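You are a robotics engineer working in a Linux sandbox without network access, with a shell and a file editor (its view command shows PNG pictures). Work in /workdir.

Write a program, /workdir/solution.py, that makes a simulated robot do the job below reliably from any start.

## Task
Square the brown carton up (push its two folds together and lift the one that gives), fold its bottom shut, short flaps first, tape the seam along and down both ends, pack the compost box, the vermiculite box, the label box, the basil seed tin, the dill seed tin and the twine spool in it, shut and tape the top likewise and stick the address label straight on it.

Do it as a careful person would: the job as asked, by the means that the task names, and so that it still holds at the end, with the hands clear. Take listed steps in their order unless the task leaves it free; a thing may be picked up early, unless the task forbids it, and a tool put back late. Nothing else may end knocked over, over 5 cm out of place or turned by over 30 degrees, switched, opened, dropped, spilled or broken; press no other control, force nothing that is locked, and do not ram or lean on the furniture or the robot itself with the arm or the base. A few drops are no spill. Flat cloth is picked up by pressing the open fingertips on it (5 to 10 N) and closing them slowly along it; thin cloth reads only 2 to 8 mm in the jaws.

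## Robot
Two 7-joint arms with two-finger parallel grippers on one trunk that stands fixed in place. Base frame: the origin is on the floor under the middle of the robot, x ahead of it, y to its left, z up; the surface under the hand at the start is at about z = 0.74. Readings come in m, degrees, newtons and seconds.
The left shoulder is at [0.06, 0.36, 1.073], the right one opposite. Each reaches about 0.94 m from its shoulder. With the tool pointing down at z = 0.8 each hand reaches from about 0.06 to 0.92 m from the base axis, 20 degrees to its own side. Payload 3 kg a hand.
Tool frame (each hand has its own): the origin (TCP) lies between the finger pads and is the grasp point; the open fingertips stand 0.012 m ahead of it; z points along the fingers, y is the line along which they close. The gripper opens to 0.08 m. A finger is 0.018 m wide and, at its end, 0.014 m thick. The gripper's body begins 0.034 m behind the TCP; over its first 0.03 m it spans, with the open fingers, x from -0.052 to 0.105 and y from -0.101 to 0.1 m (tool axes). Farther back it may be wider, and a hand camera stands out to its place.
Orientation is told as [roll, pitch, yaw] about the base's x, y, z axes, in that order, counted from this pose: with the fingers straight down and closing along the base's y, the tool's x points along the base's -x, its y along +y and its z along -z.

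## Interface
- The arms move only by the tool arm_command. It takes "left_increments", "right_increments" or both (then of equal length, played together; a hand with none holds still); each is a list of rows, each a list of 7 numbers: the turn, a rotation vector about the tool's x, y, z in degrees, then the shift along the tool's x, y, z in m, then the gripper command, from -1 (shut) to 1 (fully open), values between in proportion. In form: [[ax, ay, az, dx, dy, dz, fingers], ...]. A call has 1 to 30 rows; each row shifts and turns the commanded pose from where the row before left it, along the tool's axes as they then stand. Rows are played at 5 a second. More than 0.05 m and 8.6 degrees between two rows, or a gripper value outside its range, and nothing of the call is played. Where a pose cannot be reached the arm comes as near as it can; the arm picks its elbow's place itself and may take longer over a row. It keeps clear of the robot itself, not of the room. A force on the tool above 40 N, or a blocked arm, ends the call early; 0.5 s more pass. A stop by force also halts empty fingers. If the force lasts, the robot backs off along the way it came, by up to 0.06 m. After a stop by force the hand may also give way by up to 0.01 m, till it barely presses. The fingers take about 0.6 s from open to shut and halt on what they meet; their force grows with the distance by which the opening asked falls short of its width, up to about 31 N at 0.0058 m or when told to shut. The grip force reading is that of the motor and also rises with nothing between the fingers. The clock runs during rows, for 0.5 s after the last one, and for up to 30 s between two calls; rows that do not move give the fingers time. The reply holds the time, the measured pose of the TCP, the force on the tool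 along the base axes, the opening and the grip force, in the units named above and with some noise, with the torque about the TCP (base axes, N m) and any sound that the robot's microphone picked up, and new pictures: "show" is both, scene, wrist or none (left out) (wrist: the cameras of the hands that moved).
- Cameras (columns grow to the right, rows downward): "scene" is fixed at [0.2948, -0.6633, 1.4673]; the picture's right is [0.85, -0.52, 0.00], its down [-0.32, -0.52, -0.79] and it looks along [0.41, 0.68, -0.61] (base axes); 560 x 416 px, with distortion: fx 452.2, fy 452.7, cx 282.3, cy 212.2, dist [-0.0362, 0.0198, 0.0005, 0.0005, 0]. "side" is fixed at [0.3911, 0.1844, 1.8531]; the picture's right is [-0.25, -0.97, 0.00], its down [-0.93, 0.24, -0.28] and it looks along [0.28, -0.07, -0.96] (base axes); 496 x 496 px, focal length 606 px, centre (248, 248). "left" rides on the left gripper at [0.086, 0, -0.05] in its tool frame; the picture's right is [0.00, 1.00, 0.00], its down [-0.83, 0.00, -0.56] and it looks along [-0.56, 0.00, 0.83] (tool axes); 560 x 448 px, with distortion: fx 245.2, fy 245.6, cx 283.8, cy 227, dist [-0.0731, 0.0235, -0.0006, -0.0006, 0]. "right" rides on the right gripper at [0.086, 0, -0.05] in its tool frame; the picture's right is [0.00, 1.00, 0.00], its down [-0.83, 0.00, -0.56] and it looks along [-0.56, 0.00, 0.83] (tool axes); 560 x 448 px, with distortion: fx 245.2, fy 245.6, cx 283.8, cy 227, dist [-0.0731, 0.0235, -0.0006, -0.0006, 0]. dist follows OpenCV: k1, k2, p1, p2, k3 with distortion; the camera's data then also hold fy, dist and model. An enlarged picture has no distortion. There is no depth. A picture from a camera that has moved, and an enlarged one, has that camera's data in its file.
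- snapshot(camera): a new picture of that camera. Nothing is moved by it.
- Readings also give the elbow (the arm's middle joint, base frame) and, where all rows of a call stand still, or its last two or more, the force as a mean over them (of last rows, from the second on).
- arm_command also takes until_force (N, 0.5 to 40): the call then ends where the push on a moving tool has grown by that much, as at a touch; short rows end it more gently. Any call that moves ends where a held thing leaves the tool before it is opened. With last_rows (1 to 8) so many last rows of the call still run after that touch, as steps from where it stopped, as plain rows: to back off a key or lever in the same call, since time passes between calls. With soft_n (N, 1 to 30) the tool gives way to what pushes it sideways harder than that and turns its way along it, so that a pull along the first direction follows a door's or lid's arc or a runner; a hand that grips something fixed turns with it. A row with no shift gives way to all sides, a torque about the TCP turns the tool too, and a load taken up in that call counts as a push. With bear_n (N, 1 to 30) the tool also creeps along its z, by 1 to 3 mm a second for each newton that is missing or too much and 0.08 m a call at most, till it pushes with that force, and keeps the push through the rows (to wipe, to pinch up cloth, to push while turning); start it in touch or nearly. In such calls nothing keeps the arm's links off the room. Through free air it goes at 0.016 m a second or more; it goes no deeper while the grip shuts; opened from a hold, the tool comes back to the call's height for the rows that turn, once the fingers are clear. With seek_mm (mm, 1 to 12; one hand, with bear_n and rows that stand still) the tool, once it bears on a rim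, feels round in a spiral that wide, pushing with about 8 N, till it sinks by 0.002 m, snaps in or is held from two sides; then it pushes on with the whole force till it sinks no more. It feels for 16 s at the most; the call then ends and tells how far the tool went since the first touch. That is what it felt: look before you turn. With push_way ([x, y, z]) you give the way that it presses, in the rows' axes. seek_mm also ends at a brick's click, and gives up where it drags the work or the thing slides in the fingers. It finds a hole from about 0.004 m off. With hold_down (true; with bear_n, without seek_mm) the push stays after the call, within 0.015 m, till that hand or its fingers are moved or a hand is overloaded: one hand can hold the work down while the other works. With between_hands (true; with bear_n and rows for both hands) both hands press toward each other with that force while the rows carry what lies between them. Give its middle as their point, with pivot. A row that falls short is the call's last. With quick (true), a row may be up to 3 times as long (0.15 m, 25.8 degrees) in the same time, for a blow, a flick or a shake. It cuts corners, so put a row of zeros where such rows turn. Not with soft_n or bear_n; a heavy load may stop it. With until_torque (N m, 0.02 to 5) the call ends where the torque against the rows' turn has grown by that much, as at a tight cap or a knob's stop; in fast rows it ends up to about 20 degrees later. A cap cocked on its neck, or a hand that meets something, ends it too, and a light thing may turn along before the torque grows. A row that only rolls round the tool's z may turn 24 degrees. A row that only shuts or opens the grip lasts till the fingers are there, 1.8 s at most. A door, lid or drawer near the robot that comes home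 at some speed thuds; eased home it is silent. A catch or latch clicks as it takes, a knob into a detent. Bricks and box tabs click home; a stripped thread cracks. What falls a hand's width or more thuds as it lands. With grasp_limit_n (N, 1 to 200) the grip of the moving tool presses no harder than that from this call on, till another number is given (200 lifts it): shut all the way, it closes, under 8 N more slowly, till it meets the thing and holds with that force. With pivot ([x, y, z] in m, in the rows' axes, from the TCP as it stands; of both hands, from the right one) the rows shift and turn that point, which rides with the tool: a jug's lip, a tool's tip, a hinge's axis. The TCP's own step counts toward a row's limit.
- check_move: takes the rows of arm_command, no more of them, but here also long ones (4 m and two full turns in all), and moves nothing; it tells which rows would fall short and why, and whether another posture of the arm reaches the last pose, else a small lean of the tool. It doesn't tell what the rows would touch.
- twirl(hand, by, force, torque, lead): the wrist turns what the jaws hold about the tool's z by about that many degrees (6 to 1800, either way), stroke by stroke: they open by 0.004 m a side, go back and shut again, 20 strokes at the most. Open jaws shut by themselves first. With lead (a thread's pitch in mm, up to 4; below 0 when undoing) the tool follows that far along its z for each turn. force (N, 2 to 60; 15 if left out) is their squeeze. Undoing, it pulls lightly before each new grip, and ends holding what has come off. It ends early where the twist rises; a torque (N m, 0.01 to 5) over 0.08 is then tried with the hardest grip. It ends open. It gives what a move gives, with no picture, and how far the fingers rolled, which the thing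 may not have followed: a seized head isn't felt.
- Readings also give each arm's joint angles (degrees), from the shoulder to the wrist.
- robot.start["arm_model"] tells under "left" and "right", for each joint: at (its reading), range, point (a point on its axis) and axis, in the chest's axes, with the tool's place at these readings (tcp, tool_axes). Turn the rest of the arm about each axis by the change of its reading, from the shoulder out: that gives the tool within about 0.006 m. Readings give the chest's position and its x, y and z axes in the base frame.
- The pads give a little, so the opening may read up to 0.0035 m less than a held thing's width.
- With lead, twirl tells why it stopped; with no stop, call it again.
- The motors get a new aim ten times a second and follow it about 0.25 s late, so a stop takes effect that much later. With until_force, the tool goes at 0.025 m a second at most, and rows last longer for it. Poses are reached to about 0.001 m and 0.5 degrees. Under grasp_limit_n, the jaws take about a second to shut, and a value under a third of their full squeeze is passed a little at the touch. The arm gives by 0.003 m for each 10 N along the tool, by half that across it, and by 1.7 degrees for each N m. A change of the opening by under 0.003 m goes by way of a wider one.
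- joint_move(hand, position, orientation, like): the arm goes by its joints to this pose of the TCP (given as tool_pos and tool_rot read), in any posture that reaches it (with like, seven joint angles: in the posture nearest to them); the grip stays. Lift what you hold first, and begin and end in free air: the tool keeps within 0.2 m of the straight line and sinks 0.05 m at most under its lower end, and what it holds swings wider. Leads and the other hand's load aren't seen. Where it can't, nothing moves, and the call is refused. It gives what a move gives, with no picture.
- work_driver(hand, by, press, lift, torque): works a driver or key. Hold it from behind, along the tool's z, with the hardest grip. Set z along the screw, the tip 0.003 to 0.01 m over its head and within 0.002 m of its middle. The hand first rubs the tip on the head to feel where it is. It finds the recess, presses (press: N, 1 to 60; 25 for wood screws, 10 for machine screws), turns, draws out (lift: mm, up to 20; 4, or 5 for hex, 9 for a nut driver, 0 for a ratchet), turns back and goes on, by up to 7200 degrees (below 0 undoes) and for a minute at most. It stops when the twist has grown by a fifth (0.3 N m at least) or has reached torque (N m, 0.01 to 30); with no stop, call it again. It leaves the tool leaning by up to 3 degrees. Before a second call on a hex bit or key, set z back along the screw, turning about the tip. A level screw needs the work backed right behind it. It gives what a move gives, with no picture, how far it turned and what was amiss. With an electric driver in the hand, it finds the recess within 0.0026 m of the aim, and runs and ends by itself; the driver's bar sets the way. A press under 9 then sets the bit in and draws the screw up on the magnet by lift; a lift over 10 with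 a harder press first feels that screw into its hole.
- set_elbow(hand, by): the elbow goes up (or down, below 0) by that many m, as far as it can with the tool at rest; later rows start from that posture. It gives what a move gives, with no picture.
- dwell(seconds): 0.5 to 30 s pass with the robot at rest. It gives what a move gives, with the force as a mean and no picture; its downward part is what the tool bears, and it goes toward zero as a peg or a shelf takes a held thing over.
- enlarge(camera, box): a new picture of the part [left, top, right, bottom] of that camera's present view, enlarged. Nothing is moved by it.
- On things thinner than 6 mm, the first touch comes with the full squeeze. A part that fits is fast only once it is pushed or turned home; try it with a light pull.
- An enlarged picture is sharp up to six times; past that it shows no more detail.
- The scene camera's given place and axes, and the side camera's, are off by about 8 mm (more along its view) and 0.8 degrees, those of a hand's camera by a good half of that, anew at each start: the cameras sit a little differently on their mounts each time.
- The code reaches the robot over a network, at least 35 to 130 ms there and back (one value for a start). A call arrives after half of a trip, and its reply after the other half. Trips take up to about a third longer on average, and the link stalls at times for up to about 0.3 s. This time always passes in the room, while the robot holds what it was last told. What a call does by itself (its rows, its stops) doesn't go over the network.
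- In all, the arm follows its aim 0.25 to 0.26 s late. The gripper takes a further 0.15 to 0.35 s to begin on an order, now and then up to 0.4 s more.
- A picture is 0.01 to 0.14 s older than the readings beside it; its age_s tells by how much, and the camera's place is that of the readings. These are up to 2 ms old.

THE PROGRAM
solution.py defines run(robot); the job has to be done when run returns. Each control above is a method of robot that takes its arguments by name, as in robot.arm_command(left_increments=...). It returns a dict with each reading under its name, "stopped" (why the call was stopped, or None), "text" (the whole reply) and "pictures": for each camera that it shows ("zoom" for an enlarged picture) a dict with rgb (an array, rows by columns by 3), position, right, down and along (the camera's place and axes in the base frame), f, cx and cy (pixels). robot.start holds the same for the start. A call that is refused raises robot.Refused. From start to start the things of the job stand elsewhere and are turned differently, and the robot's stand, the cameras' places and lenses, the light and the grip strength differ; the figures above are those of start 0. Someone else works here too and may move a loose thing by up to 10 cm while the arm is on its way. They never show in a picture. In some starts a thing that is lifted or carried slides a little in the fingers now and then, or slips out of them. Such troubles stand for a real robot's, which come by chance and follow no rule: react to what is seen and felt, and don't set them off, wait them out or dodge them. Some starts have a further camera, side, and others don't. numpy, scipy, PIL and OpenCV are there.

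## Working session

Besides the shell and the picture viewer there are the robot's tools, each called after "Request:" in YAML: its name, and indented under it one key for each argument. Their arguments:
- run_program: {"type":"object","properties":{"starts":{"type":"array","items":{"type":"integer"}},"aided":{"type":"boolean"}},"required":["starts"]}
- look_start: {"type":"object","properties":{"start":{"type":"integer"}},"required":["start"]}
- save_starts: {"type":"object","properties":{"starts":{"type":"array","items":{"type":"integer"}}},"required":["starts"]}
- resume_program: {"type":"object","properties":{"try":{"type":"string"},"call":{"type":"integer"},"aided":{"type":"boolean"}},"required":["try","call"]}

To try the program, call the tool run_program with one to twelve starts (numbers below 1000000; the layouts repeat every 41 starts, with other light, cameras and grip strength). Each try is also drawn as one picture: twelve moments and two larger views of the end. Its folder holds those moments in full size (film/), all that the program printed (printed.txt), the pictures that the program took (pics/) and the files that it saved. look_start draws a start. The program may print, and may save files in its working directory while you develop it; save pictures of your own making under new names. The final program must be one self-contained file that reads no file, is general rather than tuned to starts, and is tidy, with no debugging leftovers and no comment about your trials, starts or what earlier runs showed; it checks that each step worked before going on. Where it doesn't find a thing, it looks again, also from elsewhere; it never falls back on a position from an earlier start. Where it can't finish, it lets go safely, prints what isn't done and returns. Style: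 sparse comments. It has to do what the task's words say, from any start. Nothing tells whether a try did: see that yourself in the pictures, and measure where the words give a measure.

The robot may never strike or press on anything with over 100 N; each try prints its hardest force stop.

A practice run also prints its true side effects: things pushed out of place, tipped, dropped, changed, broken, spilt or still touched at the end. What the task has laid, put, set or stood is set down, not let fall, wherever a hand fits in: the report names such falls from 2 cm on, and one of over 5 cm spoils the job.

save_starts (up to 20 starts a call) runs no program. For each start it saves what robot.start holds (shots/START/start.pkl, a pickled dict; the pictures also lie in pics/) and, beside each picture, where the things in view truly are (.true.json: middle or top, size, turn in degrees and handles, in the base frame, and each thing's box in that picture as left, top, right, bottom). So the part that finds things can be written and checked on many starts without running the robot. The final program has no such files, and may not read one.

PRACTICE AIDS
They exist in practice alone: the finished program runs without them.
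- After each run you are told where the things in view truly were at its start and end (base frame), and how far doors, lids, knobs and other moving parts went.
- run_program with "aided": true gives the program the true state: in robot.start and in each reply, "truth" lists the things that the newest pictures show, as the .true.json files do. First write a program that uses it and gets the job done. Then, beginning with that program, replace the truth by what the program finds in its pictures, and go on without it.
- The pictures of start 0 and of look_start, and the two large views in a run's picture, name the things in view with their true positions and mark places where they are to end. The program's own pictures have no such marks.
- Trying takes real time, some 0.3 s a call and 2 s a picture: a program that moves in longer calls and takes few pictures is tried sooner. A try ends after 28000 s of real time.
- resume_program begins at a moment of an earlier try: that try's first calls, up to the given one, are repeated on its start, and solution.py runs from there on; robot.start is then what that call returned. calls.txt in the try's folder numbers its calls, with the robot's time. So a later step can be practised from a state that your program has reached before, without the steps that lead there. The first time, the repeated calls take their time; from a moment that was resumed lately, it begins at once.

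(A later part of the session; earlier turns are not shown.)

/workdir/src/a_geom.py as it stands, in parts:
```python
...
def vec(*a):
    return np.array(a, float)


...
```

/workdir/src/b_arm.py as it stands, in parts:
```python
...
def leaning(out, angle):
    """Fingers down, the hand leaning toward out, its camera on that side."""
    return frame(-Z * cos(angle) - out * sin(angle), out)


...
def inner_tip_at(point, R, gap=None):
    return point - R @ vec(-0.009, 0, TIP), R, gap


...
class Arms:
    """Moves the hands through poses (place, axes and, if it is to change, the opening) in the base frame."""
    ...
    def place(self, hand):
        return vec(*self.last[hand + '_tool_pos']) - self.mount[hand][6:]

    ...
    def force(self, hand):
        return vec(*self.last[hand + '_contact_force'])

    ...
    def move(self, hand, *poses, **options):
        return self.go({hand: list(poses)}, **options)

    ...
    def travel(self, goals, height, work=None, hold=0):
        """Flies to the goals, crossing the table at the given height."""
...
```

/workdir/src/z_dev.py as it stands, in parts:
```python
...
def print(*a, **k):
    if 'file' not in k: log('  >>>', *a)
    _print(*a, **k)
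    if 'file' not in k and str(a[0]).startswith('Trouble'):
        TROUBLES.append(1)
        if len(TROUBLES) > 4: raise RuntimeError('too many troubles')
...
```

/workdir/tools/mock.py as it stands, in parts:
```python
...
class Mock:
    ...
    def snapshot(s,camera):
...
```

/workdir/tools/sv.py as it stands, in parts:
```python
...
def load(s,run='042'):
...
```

View /workdir/tmp/a.png

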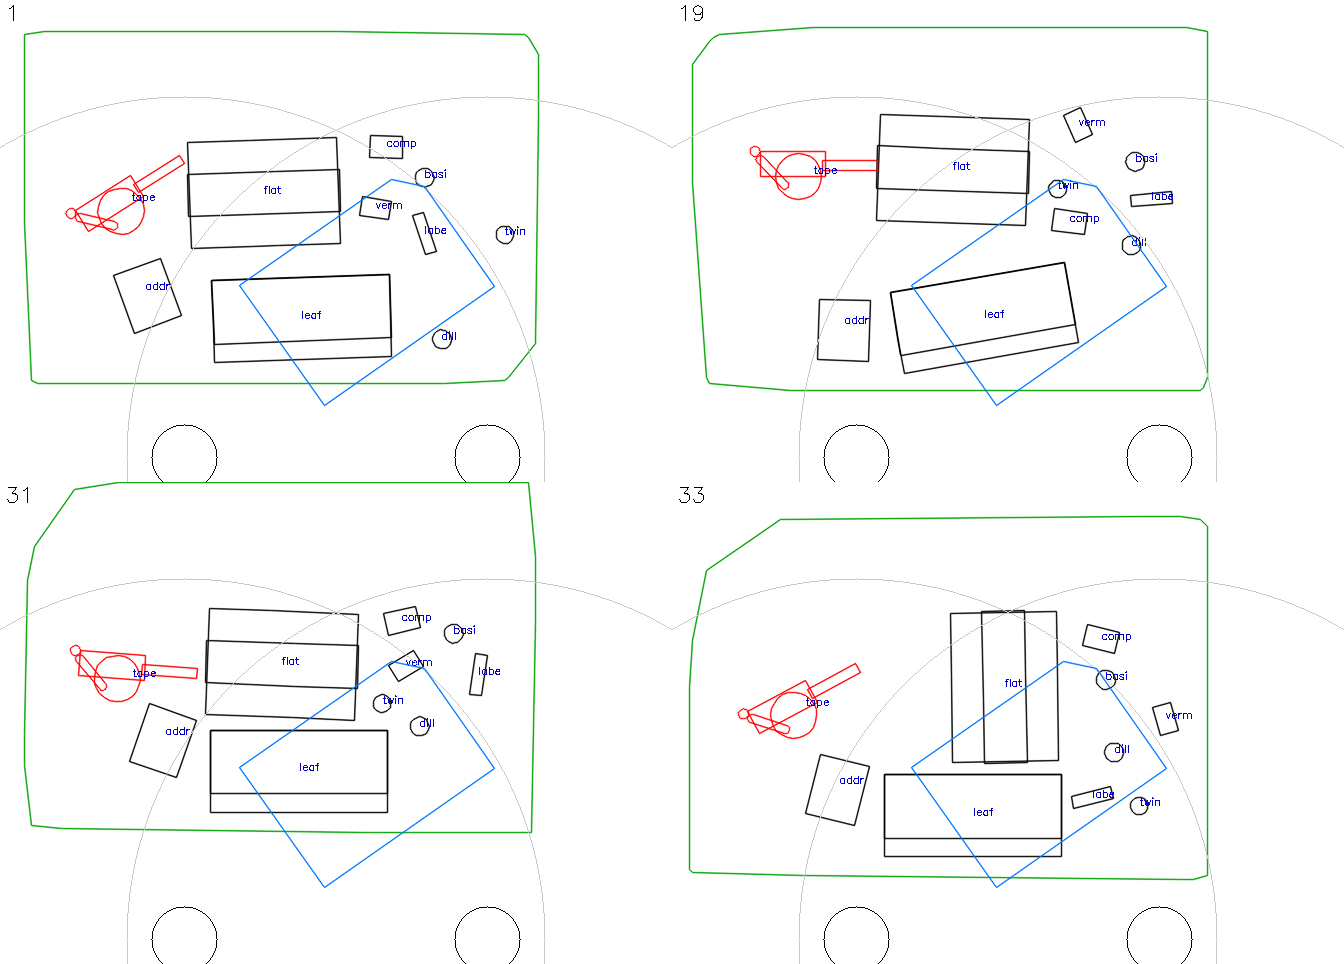

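```bash
cd /workdir; cat tools/plan.py; ls shots | head -50 | tr '\n' ' '; ls shots/1/ shots/1/pics; python3 - <<'P'
import pickle,numpy as np
np.set_printoptions(precision=3,suppress=True)
for n in (1,19,31,33,18,38):
    l,t=pickle.load(open(f'tmp/lays/{n}.pkl','rb'))
    print(n,{k:np.round(v,3).tolist() for k,v in l.items()}); print('  table',t.min(0),t.max(0))
P
```

```text
"""plan.py N..: top view of cached layouts"""
import sys,glob,pickle
exec(''.join(open(f).read() for f in sorted(glob.glob('/workdir/src/[a-e]_*.py'))))
S=420
def px(p): return (int((0.8-p[1])*S),int((1.15-p[0])*S))
def poly(im,P,c,t=1): cv2.polylines(im,[np.array([px(p) for p in P])],True,c,t,cv2.LINE_AA)
def top(n):
    lay,tab=pickle.load(open(f'/workdir/tmp/lays/{n}.pkl','rb')); im=np.full((int(1.15*S),int(1.6*S),3),255,np.uint8)
    f,g,l,lf,goods=make_things(); poly(im,tab,(0,160,0))
    for t in [f,g,l,lf]+goods:
        t.pose=lay[t.name]
        for b in t.bodies(): poly(im,ground(b,t.pose),(0,0,255) if t is g else (0,0,0))
        cv2.putText(im,t.name[:4],px(t.pose),0,.35,(200,0,0))
    for h in HANDS: cv2.circle(im,px(SHOULDER[h]),int(.08*S),(0,0,0)); cv2.circle(im,px(SHOULDER[h]),int(.86*S),(200,200,200))
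    poly(im,ground(STAND_ZONE,STANDS[0]),(255,120,0)); cv2.putText(im,str(n),(5,20),0,.7,(0,0,0)); return im
if __name__=='__main__':
    ims=[top(n) for n in sys.argv[1:]]; ims+=[ims[0]*0+255]*(len(ims)%2)
    cv2.imwrite('/workdir/tmp/a.png',np.vstack([np.hstack(ims[i:i+2]) for i in range(0,len(ims),2)]))
0 1 10 11 12 13 14 15 16 17 18 19 2 20 21 22 23 24 25 26 27 28 29 3 30 31 32 33 34 35 36 37 38 39 4 40 41 42 43 5 6 7 8 82 83 9 shots/1/:
pics
start.pkl

shots/1/pics:
000_left.json
000_left.png
000_left.true.json
000_right.json
000_right.png
000_right.true.json
000_scene.json
000_scene.png
000_scene.true.json
000_side.json
000_side.png
000_side.true.json
1 {'flat carton': [0.69, 0.172, 92.0], 'compost box': [0.8, -0.12, 89.0], 'vermiculite box': [0.654, -0.095, -99.0], 'label box': [0.594, -0.211, 18.0], 'basil seed tin': [0.727, -0.211, 179.0], 'dill seed tin': [0.342, -0.252, 66.0], 'twine spool': [0.591, -0.402, 51.0], 'address label': [0.46, 0.454, 200.0], 'leaflet': [0.392, 0.081, 92.0], 'tape gun': [0.673, 0.487, 302.561]}
  table [ 0.236 -0.482] [1.076 0.742]
19 {'flat carton': [0.746, 0.131, 88.0], 'compost box': [0.622, -0.146, 82.0], 'vermiculite box': [0.852, -0.167, -156.0], 'label box': [0.676, -0.342, 95.0], 'basil seed tin': [0.765, -0.303, 166.0], 'dill seed tin': [0.566, -0.294, 176.0], 'twine spool': [0.7, -0.118, -27.0], 'address label': [0.379, 0.39, 178.0], 'leaflet': [0.394, 0.056, 100.0], 'tape gun': [0.738, 0.463, 270.0]}
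  table [ 0.22  -0.474] [1.084 0.75 ]
31 {'flat carton': [0.716, 0.129, 88.0], 'compost box': [0.82, -0.157, 104.0], 'vermiculite box': [0.712, -0.166, 122.0], 'label box': [0.691, -0.339, 172.0], 'basil seed tin': [0.789, -0.28, -154.0], 'dill seed tin': [0.568, -0.199, 73.0], 'twine spool': [0.623, -0.11, 50.0], 'address label': [0.548, 0.407, 161.0], 'leaflet': [0.462, 0.088, 90.0], 'tape gun': [0.687, 0.485, 265.802]}
  table [ 0.316 -0.474] [1.148 0.742]
33 {'flat carton': [0.662, 0.008, 1.0], 'compost box': [0.776, -0.222, 76.0], 'vermiculite box': [0.586, -0.375, -164.0], 'label box': [0.399, -0.201, -76.0], 'basil seed tin': [0.679, -0.233, -162.0], 'dill seed tin': [0.506, -0.253, -114.0], 'twine spool': [0.379, -0.312, -122.0], 'address label': [0.432, 0.402, 166.0], 'leaflet': [0.356, 0.083, 90.0], 'tape gun': [0.619, 0.483, 298.479]}
  table [ 0.204 -0.474] [1.068 0.758]
18 {'compost box': [0.667, 0.163, -28.0], 'vermiculite box': [0.516, 0.42, -143.0], 'label box': [0.81, 0.334, -60.0], 'basil seed tin': [0.504, 0.329, 136.0], 'dill seed tin': [0.62, 0.319, 33.0], 'twine spool': [0.688, 0.454, 29.0], 'address label': [0.74, -0.339, -18.0], 'leaflet': [0.93, 0.03, 270.0], 'flat carton': [0.448, -0.021, 151.957], 'tape gun': [0.598, -0.379, 86.223]}
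  table [ 0.164 -0.642] [1.028 0.574]
38 {'flat carton': [0.604, -0.19, -95.0], 'compost box': [0.724, 0.325, 110.0], 'vermiculite box': [0.478, 0.18, 9.0], 'label box': [0.672, 0.203, 176.0], 'basil seed tin': [0.601, 0.057, -144.0], 'dill seed tin': [0.838, -0.05, 166.0], 'twine spool': [0.67, 0.128, -178.0], 'address label': [0.819, -0.432, 0.0], 'leaflet': [0.93, 0.03, 270.0], 'tape gun': [0.656, -0.551, 96.819]}
  table [ 0.284 -0.762] [1.124 0.43 ]
```

```bash
cd /workdir; python3 - <<'P'
import json,cv2,numpy as np
for n in (1,0):
    t=json.load(open(f'shots/{n}/pics/000_scene.true.json'))
    for x in (t if isinstance(t,list) else t.get('things',t)):
        if any(k in x['name'] for k in ('leaf','feed','label','easel')): print(n,x)
a=[cv2.imread(f'shots/{n}/pics/000_scene.png') for n in (1,33)]
cv2.imwrite('tmp/a.png',cv2.resize(np.hstack(a),None,fx=1.3,fy=1.3))
P
ls runs | tail -8; grep -il leaflet runs/051*/* | head
```

```text
1 {'name': 'label box', 'centre': [0.594, -0.211, 0.75], 'size': [0.098, 0.028, 0.02], 'yaw': 18.0, 'tilt': 0, 'foot_top_z': [0.74, 0.76], 'box': [176, 280, 227, 301]}
1 {'name': 'address label', 'centre': [0.46, 0.454, 0.815], 'size': [0.076, 0.114, 0.0], 'yaw': 110.0, 'tilt': 0, 'foot_top_z': [0.814, 0.816], 'box': [261, 113, 300, 125]}
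1 {'name': 'leaflet', 'centre': [0.392, 0.081, 0.873], 'size': [0.42, 0.193, 0.265], 'yaw': 92.0, 'tilt': 0, 'foot_top_z': [0.74, 1.005], 'box': [105, 72, 264, 255]}
1 {'name': 'label feeder', 'centre': [0.436, 0.445, 0.777], 'size': [0.12, 0.118, 0.075], 'yaw': 110.0, 'tilt': 0, 'foot_top_z': [0.74, 0.815], 'box': [251, 110, 292, 149]}
0 {'name': 'label box', 'centre': [0.634, 0.453, 0.75], 'size': [0.098, 0.028, 0.02], 'yaw': -50.0, 'tilt': 0, 'foot_top_z': [0.74, 0.76], 'box': [170, 165, 204, 181]}
0 {'name': 'address label', 'centre': [0.89, -0.315, 0.815], 'size': [0.076, 0.114, 0.0], 'yaw': -108.0, 'tilt': 0, 'foot_top_z': [0.814, 0.816], 'box': [418, 270, 491, 309]}
050_start0
050_start13
050_start7
050_start9
051_start13
051_start2
051_start25
051_start36
runs/051_start13/layout.pkl
runs/051_start13/log.txt
runs/051_start13/pics.pkl
runs/051_start13/solution.py
runs/051_start13/state0.pkl
runs/051_start13/state1.pkl
runs/051_start13/state2.pkl
runs/051_start13/state3.pkl
runs/051_start13/state4.pkl
runs/051_start13/state5.pklgrep: runs/051_start13/film: Is a directory
grep: runs/051_start13/pics: Is a directory
grep: runs/051_start2/film: Is a directory
```

View /workdir/tmp/a.png

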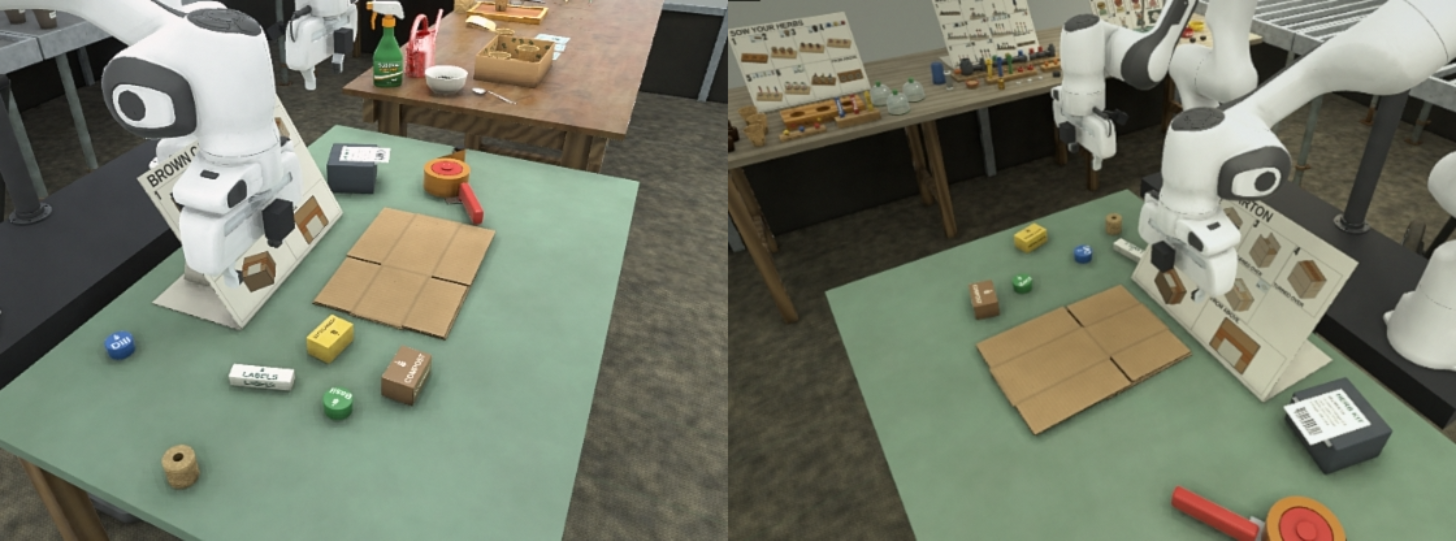

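```bash
cd /workdir; cat > tmp/exp_leaf.py <<'P'

def run(robot):
    arms = Arms(robot)
    def tr(tag):
        r = robot.snapshot(camera='scene')
        print(tag, [(x['centre'], x['yaw'], x['tilt']) for x in r['truth'] if x['name'] == 'leaflet'], arms.force('right'), arms.place('right').round(3))
    R = leaning(-Y, 20)
    tr('start')
    arms.travel({'right': inner_tip_at(vec(0.462, -0.145, 0.775), R, 0.0)}, 1.0)
    tr('beside')
    t = arms.move('right', inner_tip_at(vec(0.462, -0.10, 0.775), R), step=0.004, until_force=12, hold=2)
    tr(f'pushed {t}')
    arms.move('right', inner_tip_at(vec(0.462, -0.15, 0.8), R))
P
cat src/a_geom.py src/b_arm.py tmp/exp_leaf.py > solution.py; python3 -c "import solution"
```

```text
(no output)
```

Request:
run_program:
  starts: [1]
  aided: true

```text
start 1: the program ran to its end; ended at 9 s after 6 calls; force stops 0; side effects: none; picture: runs/052_start1/film.png
truly, at the start (base frame, m): brown carton middle [0.693, 0.097, 0.742], turned 92.0 degrees; compost box middle [0.8, -0.12, 0.76], turned 89.0 degrees; brown carton inside top [0.738, 0.099, 0.818], turned 92.0 degrees; vermiculite box middle [0.654, -0.095, 0.758], turned -99.0 degrees; label box middle [0.594, -0.211, 0.75], turned 18.0 degrees; basil seed tin middle [0.727, -0.211, 0.752], turned 179.0 degrees; dill seed tin middle [0.342, -0.252, 0.752], turned 66.0 degrees; twine spool middle [0.591, -0.402, 0.76], turned 51.0 degrees; address label middle [0.46, 0.454, 0.815], turned 110.0 degrees; leaflet middle [0.392, 0.081, 0.873], turned 92.0 degrees; brown carton back top flap middle [0.6, 0.244, 0.751], turned to 0.0 degrees (shut 90.0, open 0.0); label feeder middle [0.436, 0.445, 0.777], turned 110.0 degrees; brown carton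 front top flap middle [0.605, 0.094, 0.742], turned to 0.0 degrees (shut 90.0, open 0.0); brown carton back wall middle [0.689, 0.247, 0.751], turned to 178.0 degrees (shut 90.0, open 0.0); brown carton left top flap middle [0.61, 0.064, 0.748], turned to 0.0 degrees (shut 90.0, open 0.0); brown carton left wall middle [0.694, 0.067, 0.748], turned to 2.0 degrees (shut 90.0, open 0.0)
truly, at the end (base frame, m): brown carton middle [0.693, 0.097, 0.742], turned 92.0 degrees; compost box middle [0.8, -0.12, 0.76], turned 89.0 degrees; brown carton inside top [0.738, 0.099, 0.818], turned 92.0 degrees; vermiculite box middle [0.654, -0.095, 0.758], turned -99.0 degrees; label box middle [0.594, -0.211, 0.75], turned 18.0 degrees; basil seed tin middle [0.727, -0.211, 0.752], turned 179.0 degrees; dill seed tin middle [0.342, -0.252, 0.752], turned 66.0 degrees; twine spool middle [0.591, -0.402, 0.76], turned 51.0 degrees; address label middle [0.46, 0.454, 0.815], turned 110.0 degrees; leaflet middle [0.383, 0.104, 0.873], turned 93.0 degrees; brown carton left top flap middle [0.61, 0.064, 0.748], turned to 0.0 degrees (shut 90.0, open 0.0); brown carton front top flap middle [0.605, 0.094, 0.742], turned to 0.0 degrees (shut 90.0, open 0.0); brown carton left wall middle [0.694, 0.067, 0.748], turned to 2.0 degrees (shut 90.0, open 0.0); brown carton back top flap middle [0.6, 0.244, 0.751], turned to 0.0 degrees (shut 90.0, open 0.0); brown carton right top flap middle [0.603, 0.274, 0.744], turned to -0.0 degrees (shut 90.0, open 0.0); label feeder middle [0.436, 0.445, 0.777], turned 110.0 degrees
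truly, parts that move: brown carton back top flap turns from 90 (shut) to 0 (open) degrees: 0 at the start, 0 to 0 on the way, 0 at the end; brown carton front top flap turns from 90 (shut) to 0 (open) degrees: 0 at the start, 0 to 0 on the way, 0 at the end; brown carton back wall turns from 90 (shut) to 0 (open) degrees: 178 at the start, 178 to 178 on the way, 178 at the end; brown carton left top flap turns from 90 (shut) to 0 (open) degrees: 0 at the start, 0 to 0 on the way, 0 at the end; brown carton left wall turns from 90 (shut) to 0 (open) degrees: 2 at the start, 2 to 2 on the way, 2 at the end; brown carton left bottom flap turns from 90 (shut) to 0 (open) degrees: 0 at the start, 0 to 0 on the way, 0 at the end; brown carton right top flap turns from 90 (shut) to 0 (open) degrees: -0 at the start, -0 to -0 on the way, -0 at the end
start [([0.392, 0.081, 0.873], 92.0, 0)] [ 0.1 -0.6  0.2] [ 0.634 -0.238  1.009]
beside [([0.392, 0.081, 0.873], 92.0, 0)] [-0.4 -0.6  0.4] [ 0.462 -0.157  0.785]
pushed False [([0.383, 0.104, 0.873], 93.0, 0)] [-0.4 -0.6  0.1] [ 0.463 -0.113  0.783]
```

```bash
cd /workdir
python3 - <<'P'
import pickle,numpy as np,json,glob
for n in range(41):
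    l,t=pickle.load(open(f'tmp/lays/{n}.pkl','rb'))
    tr=None
    for f in glob.glob(f'shots/{n}/pics/*.true.json'):
        for x in json.load(open(f)):
            if x['name']=='leaflet': tr=x
    print(n,np.round(l['leaflet'],3).tolist(),'far',round(t[:,0].max(),3),'ymid',round((t[:,1].max()+t[:,1].min())/2,3),'true',tr and (tr['centre'][:2],tr['yaw']))
P
```

```text
Traceback (most recent call last):
  File "<stdin>", line 7, in <module>
TypeError: string indices must be integers, not 'str'
```

```bash
cd /workdir; python3 - <<'P'
import pickle,numpy as np,json,glob
out=[]
for n in range(41):
    l,t=pickle.load(open(f'tmp/lays/{n}.pkl','rb'))
    tr=None
    for f in glob.glob(f'shots/{n}/pics/*.true.json'):
        j=json.load(open(f))
        for x in j['things']:
            if x['name']=='leaflet': tr=x
    out.append(f"{n} {np.round(l['leaflet'],2).tolist()} far {t[:,0].max():.2f} ym {(t[:,1].max()+t[:,1].min())/2:.2f} {tr and (tr['centre'][:2],tr['yaw'])}")
print('\n'.join(out))
P
```

```text
0 [0.93, 0.03, 270.0] far 1.08 ym -0.03 None
1 [0.39, 0.08, 92.0] far 1.08 ym 0.13 ([0.392, 0.081], 92.0)
2 [0.93, 0.01, 270.43] far 1.07 ym -0.04 None
3 [0.89, 0.12, 271.11] far 1.02 ym 0.01 None
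4 [0.95, 0.04, 269.1] far 1.07 ym -0.04 None
5 [0.93, 0.05, 269.57] far 1.07 ym 0.01 None
6 [0.88, 0.05, 269.85] far 1.02 ym 0.02 None
7 [0.84, 0.02, 264.68] far 1.01 ym -0.03 None
8 [0.87, -0.02, 270.81] far 1.02 ym -0.04 None
9 [0.89, 0.06, 269.25] far 1.02 ym 0.01 None
10 [0.9, -0.14, 271.17] far 1.02 ym -0.19 None
11 [0.9, -0.04, 270.0] far 1.01 ym -0.09 None
12 [0.99, -0.09, 274.41] far 1.12 ym -0.14 None
13 [0.86, -0.04, -96.0] far 1.03 ym -0.09 ([0.856, -0.044], -96.0)
14 [0.93, 0.03, 270.0] far 1.08 ym -0.03 None
15 [0.93, 0.03, 270.0] far 1.03 ym 0.00 None
16 [0.93, 0.03, 270.0] far 1.04 ym -0.09 None
17 [0.93, 0.03, 270.0] far 1.03 ym -0.14 None
18 [0.93, 0.03, 270.0] far 1.03 ym -0.03 None
19 [0.39, 0.06, 100.0] far 1.08 ym 0.14 ([0.394, 0.056], 100.0)
20 [0.93, 0.03, 270.0] far 1.04 ym -0.18 None
21 [0.86, -0.07, -101.0] far 1.04 ym -0.06 ([0.863, -0.07], -101.0)
22 [0.9, 0.0, -99.0] far 1.09 ym -0.03 ([0.896, 0.004], -99.0)
23 [0.93, 0.03, 270.0] far 1.09 ym -0.21 None
24 [0.93, 0.03, 270.0] far 1.08 ym -0.14 None
25 [0.93, 0.03, 270.0] far 1.04 ym -0.09 None
26 [0.93, 0.03, 270.0] far 1.12 ym -0.13 None
27 [0.93, 0.03, 270.0] far 1.08 ym -0.09 None
28 [0.88, -0.09, -91.0] far 1.03 ym -0.12 ([0.881, -0.088], -91.0)
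29 [0.93, 0.03, 270.0] far 1.03 ym -0.19 None
30 [0.93, 0.03, 270.0] far 1.07 ym -0.13 None
31 [0.46, 0.09, 90.0] far 1.15 ym 0.13 ([0.462, 0.088], 90.0)
32 [0.93, 0.03, 270.0] far 1.08 ym -0.03 None
33 [0.36, 0.08, 90.0] far 1.07 ym 0.14 ([0.356, 0.083], 90.0)
34 [0.93, 0.03, 270.0] far 1.04 ym -0.12 None
35 [0.93, 0.03, 270.0] far 1.03 ym 0.02 None
36 [0.93, 0.03, 270.0] far 1.03 ym -0.04 None
37 [0.93, 0.03, 270.0] far 1.09 ym -0.12 None
38 [0.93, 0.03, 270.0] far 1.12 ym -0.17 None
39 [0.93, 0.03, 270.0] far 1.04 ym -0.09 None
40 [0.93, 0.03, 270.0] far 1.02 ym -0.09 None
```

```bash
cd /workdir; python3 - <<'P'
import pickle,numpy as np
for n in range(41):
    l,t=pickle.load(open(f'tmp/lays/{n}.pkl','rb'))
    if np.allclose(l['leaflet'],(.93,.03,270)):
        l['leaflet']=np.array([t[:,0].max()-.135,(t[:,1].max()+t[:,1].min())/2+.05,270.]); pickle.dump((l,t),open(f'tmp/lays/{n}.pkl','wb'))
P
python3 tools/plan.py 18 38; python3 tools/mock.py 18 38 | cut -c1-250
```

```text
18 FAILED square the carton no hand gets at the tape gun ['square_up:1495', 'bring_flat:1416', 'clear_zones:1385', 'put_aside:1342', 'draw_out:1364']
     20 square_up:1495>bring_flat:1412>approach:1248 arms close w7/w6 0.044 
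     23 square_up:1495>bring_flat:1413>drag:1349 arms close w7/w6 0.049 
38 done 468 calls 976 s; cpu 32 jm 62 elbow 2
     75 square_up:1496>raise_wall:1484 left ARM near carton -0.026 
     102 <lambda>:1880>seal:1674>shut_bottom:1601>splay:1574 right margin j4 4.667 
     103 <lambda>:1880>seal:1674>shut_bottom:1601>splay:1575 right margin j4 4.667 
     117 <lambda>:1880>seal:1674>shut_bottom:1605>fold_pair:1595 arms close w6/w7 0.037 
     332 <lambda>:1882>seal:1674>shut_top:1665 arms close fing/body 0.048 
     425 stick_label:1859 arms close w6/body 0.049 
```

View /workdir/tmp/a.png

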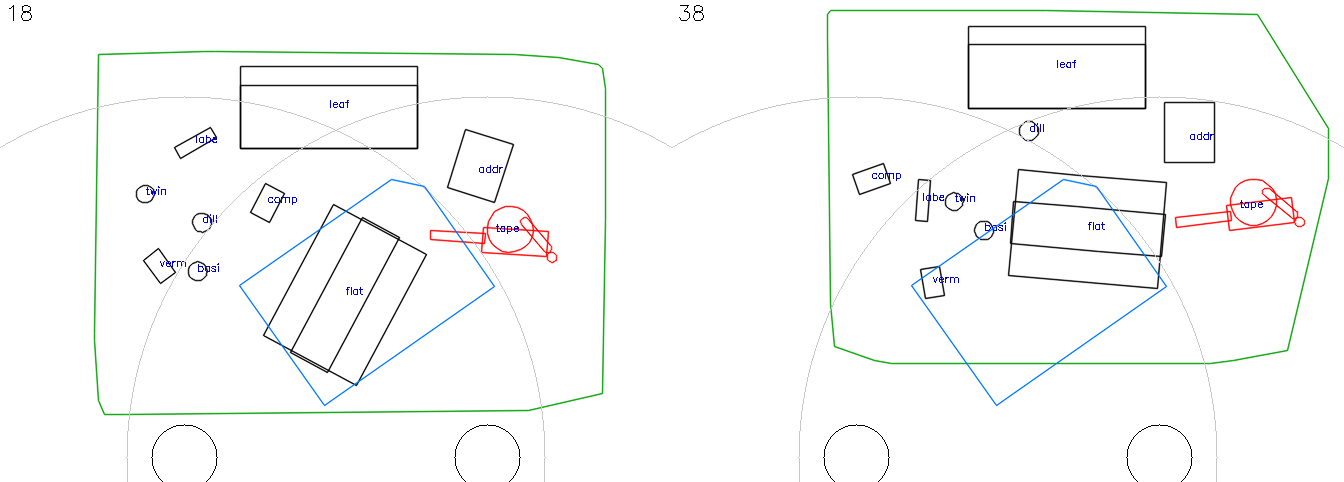

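```bash
cd /workdir; ls runs/040*/pics runs/041*/pics | head -40 | tr '\n' ' '; grep -n "PIC" runs/051_start2/log.txt | tail -8 | cut -c1-150; cat tools/pv.py | head -20
```

```text
runs/040_start0/pics: 419_zoom.json 419_zoom.png 422_left.json 422_left.png 423_zoom.json 423_zoom.png 425_right.json 425_right.png 426_zoom.json 426_zoom.png 431_right.json 431_right.png 432_zoom.json 432_zoom.png 434_right.json 434_right.png 435_zoom.json 435_zoom.png 438_side.json 438_side.png 439_zoom.json 439_zoom.png 443_side.json 443_side.png 444_zoom.json 444_zoom.png 445_right.json 445_right.png 446_zoom.json 446_zoom.png 448_right.json 448_right.png 449_zoom.json 449_zoom.png 450_left.json 450_left.png 451_zoom.json 451_zoom.png  528:402 attempt:1880>stick_label:1815>peel_label:1803 PIC right
535:408 attempt:1880>stick_label:1816>measure:1185 PIC left
562:434 attempt:1880>stick_label:1843>measure:1185 PIC left
563:435 attempt:1880>stick_label:1843>measure:1185 PIC right
572:441 attempt:1880>put_back:1367>take:1232>approach:1221 PIC right
577:445 attempt:1880>put_back:1367>take:1242 PIC right
581:448 attempt:1880>put_back:1368>set_down:1278>check_seat:1261 PIC right
588:453 attempt:1880>put_back:1368>set_down:1287 PIC right
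"""pv.py RUN cols scale n.. : program pictures by call number (n or n:x0,y0,x1,y1)"""
import sys,pickle,glob,cv2,numpy as np
pics=pickle.load(open(glob.glob(f'/workdir/runs/{sys.argv[1]}')[0]+'/pics.pkl','rb'))[0]; D={p[0]:p[2]['rgb'] for p in pics}
if len(sys.argv)==2: print([(p[0],p[1][0]) for p in pics]); sys.exit()
cols,sc=int(sys.argv[2]),float(sys.argv[3]); ims=[]
for a in sys.argv[4:]:
    n,*b=a.split(':'); im=D[int(n)]
    if b: x0,y0,x1,y1=map(int,b[0].split(',')); im=im[y0:y1,x0:x1]
    im=cv2.resize(im,None,fx=sc,fy=sc,interpolation=cv2.INTER_CUBIC if sc>1 else cv2.INTER_AREA); cv2.putText(im,n,(4,16),0,.5,(255,255,0),1); ims.append(im)
H,W=max(i.shape[0] for i in ims),max(i.shape[1] for i in ims); S=np.zeros((H*-(-len(ims)//cols),W*cols,3),np.uint8)
for k,i in enumerate(ims): S[k//cols*H:k//cols*H+i.shape[0],k%cols*W:k%cols*W+i.shape[1]]=i
cv2.imwrite('/workdir/tmp/a.png',S[...,::-1])
```

```bash
cd /workdir; python3 - <<'P'
import pickle,cv2,numpy as np,glob
D={p[0]:p[2]['rgb'][...,::-1] for p in pickle.load(open('runs/051_start2/pics.pkl','rb'))[0]}
fs=sorted(glob.glob('runs/040_start0/pics/*_right.png'))[-3:]
ims=[D[402],D[434],D[435]]+[cv2.imread(f) for f in fs]; print(fs)
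cv2.imwrite('tmp/a.png',cv2.resize(np.vstack([np.hstack(ims[:3]),np.hstack(ims[3:])]),None,fx=.75,fy=.75,interpolation=cv2.INTER_AREA))
P
```

```text
['runs/040_start0/pics/434_right.png', 'runs/040_start0/pics/445_right.png', 'runs/040_start0/pics/448_right.png']
```

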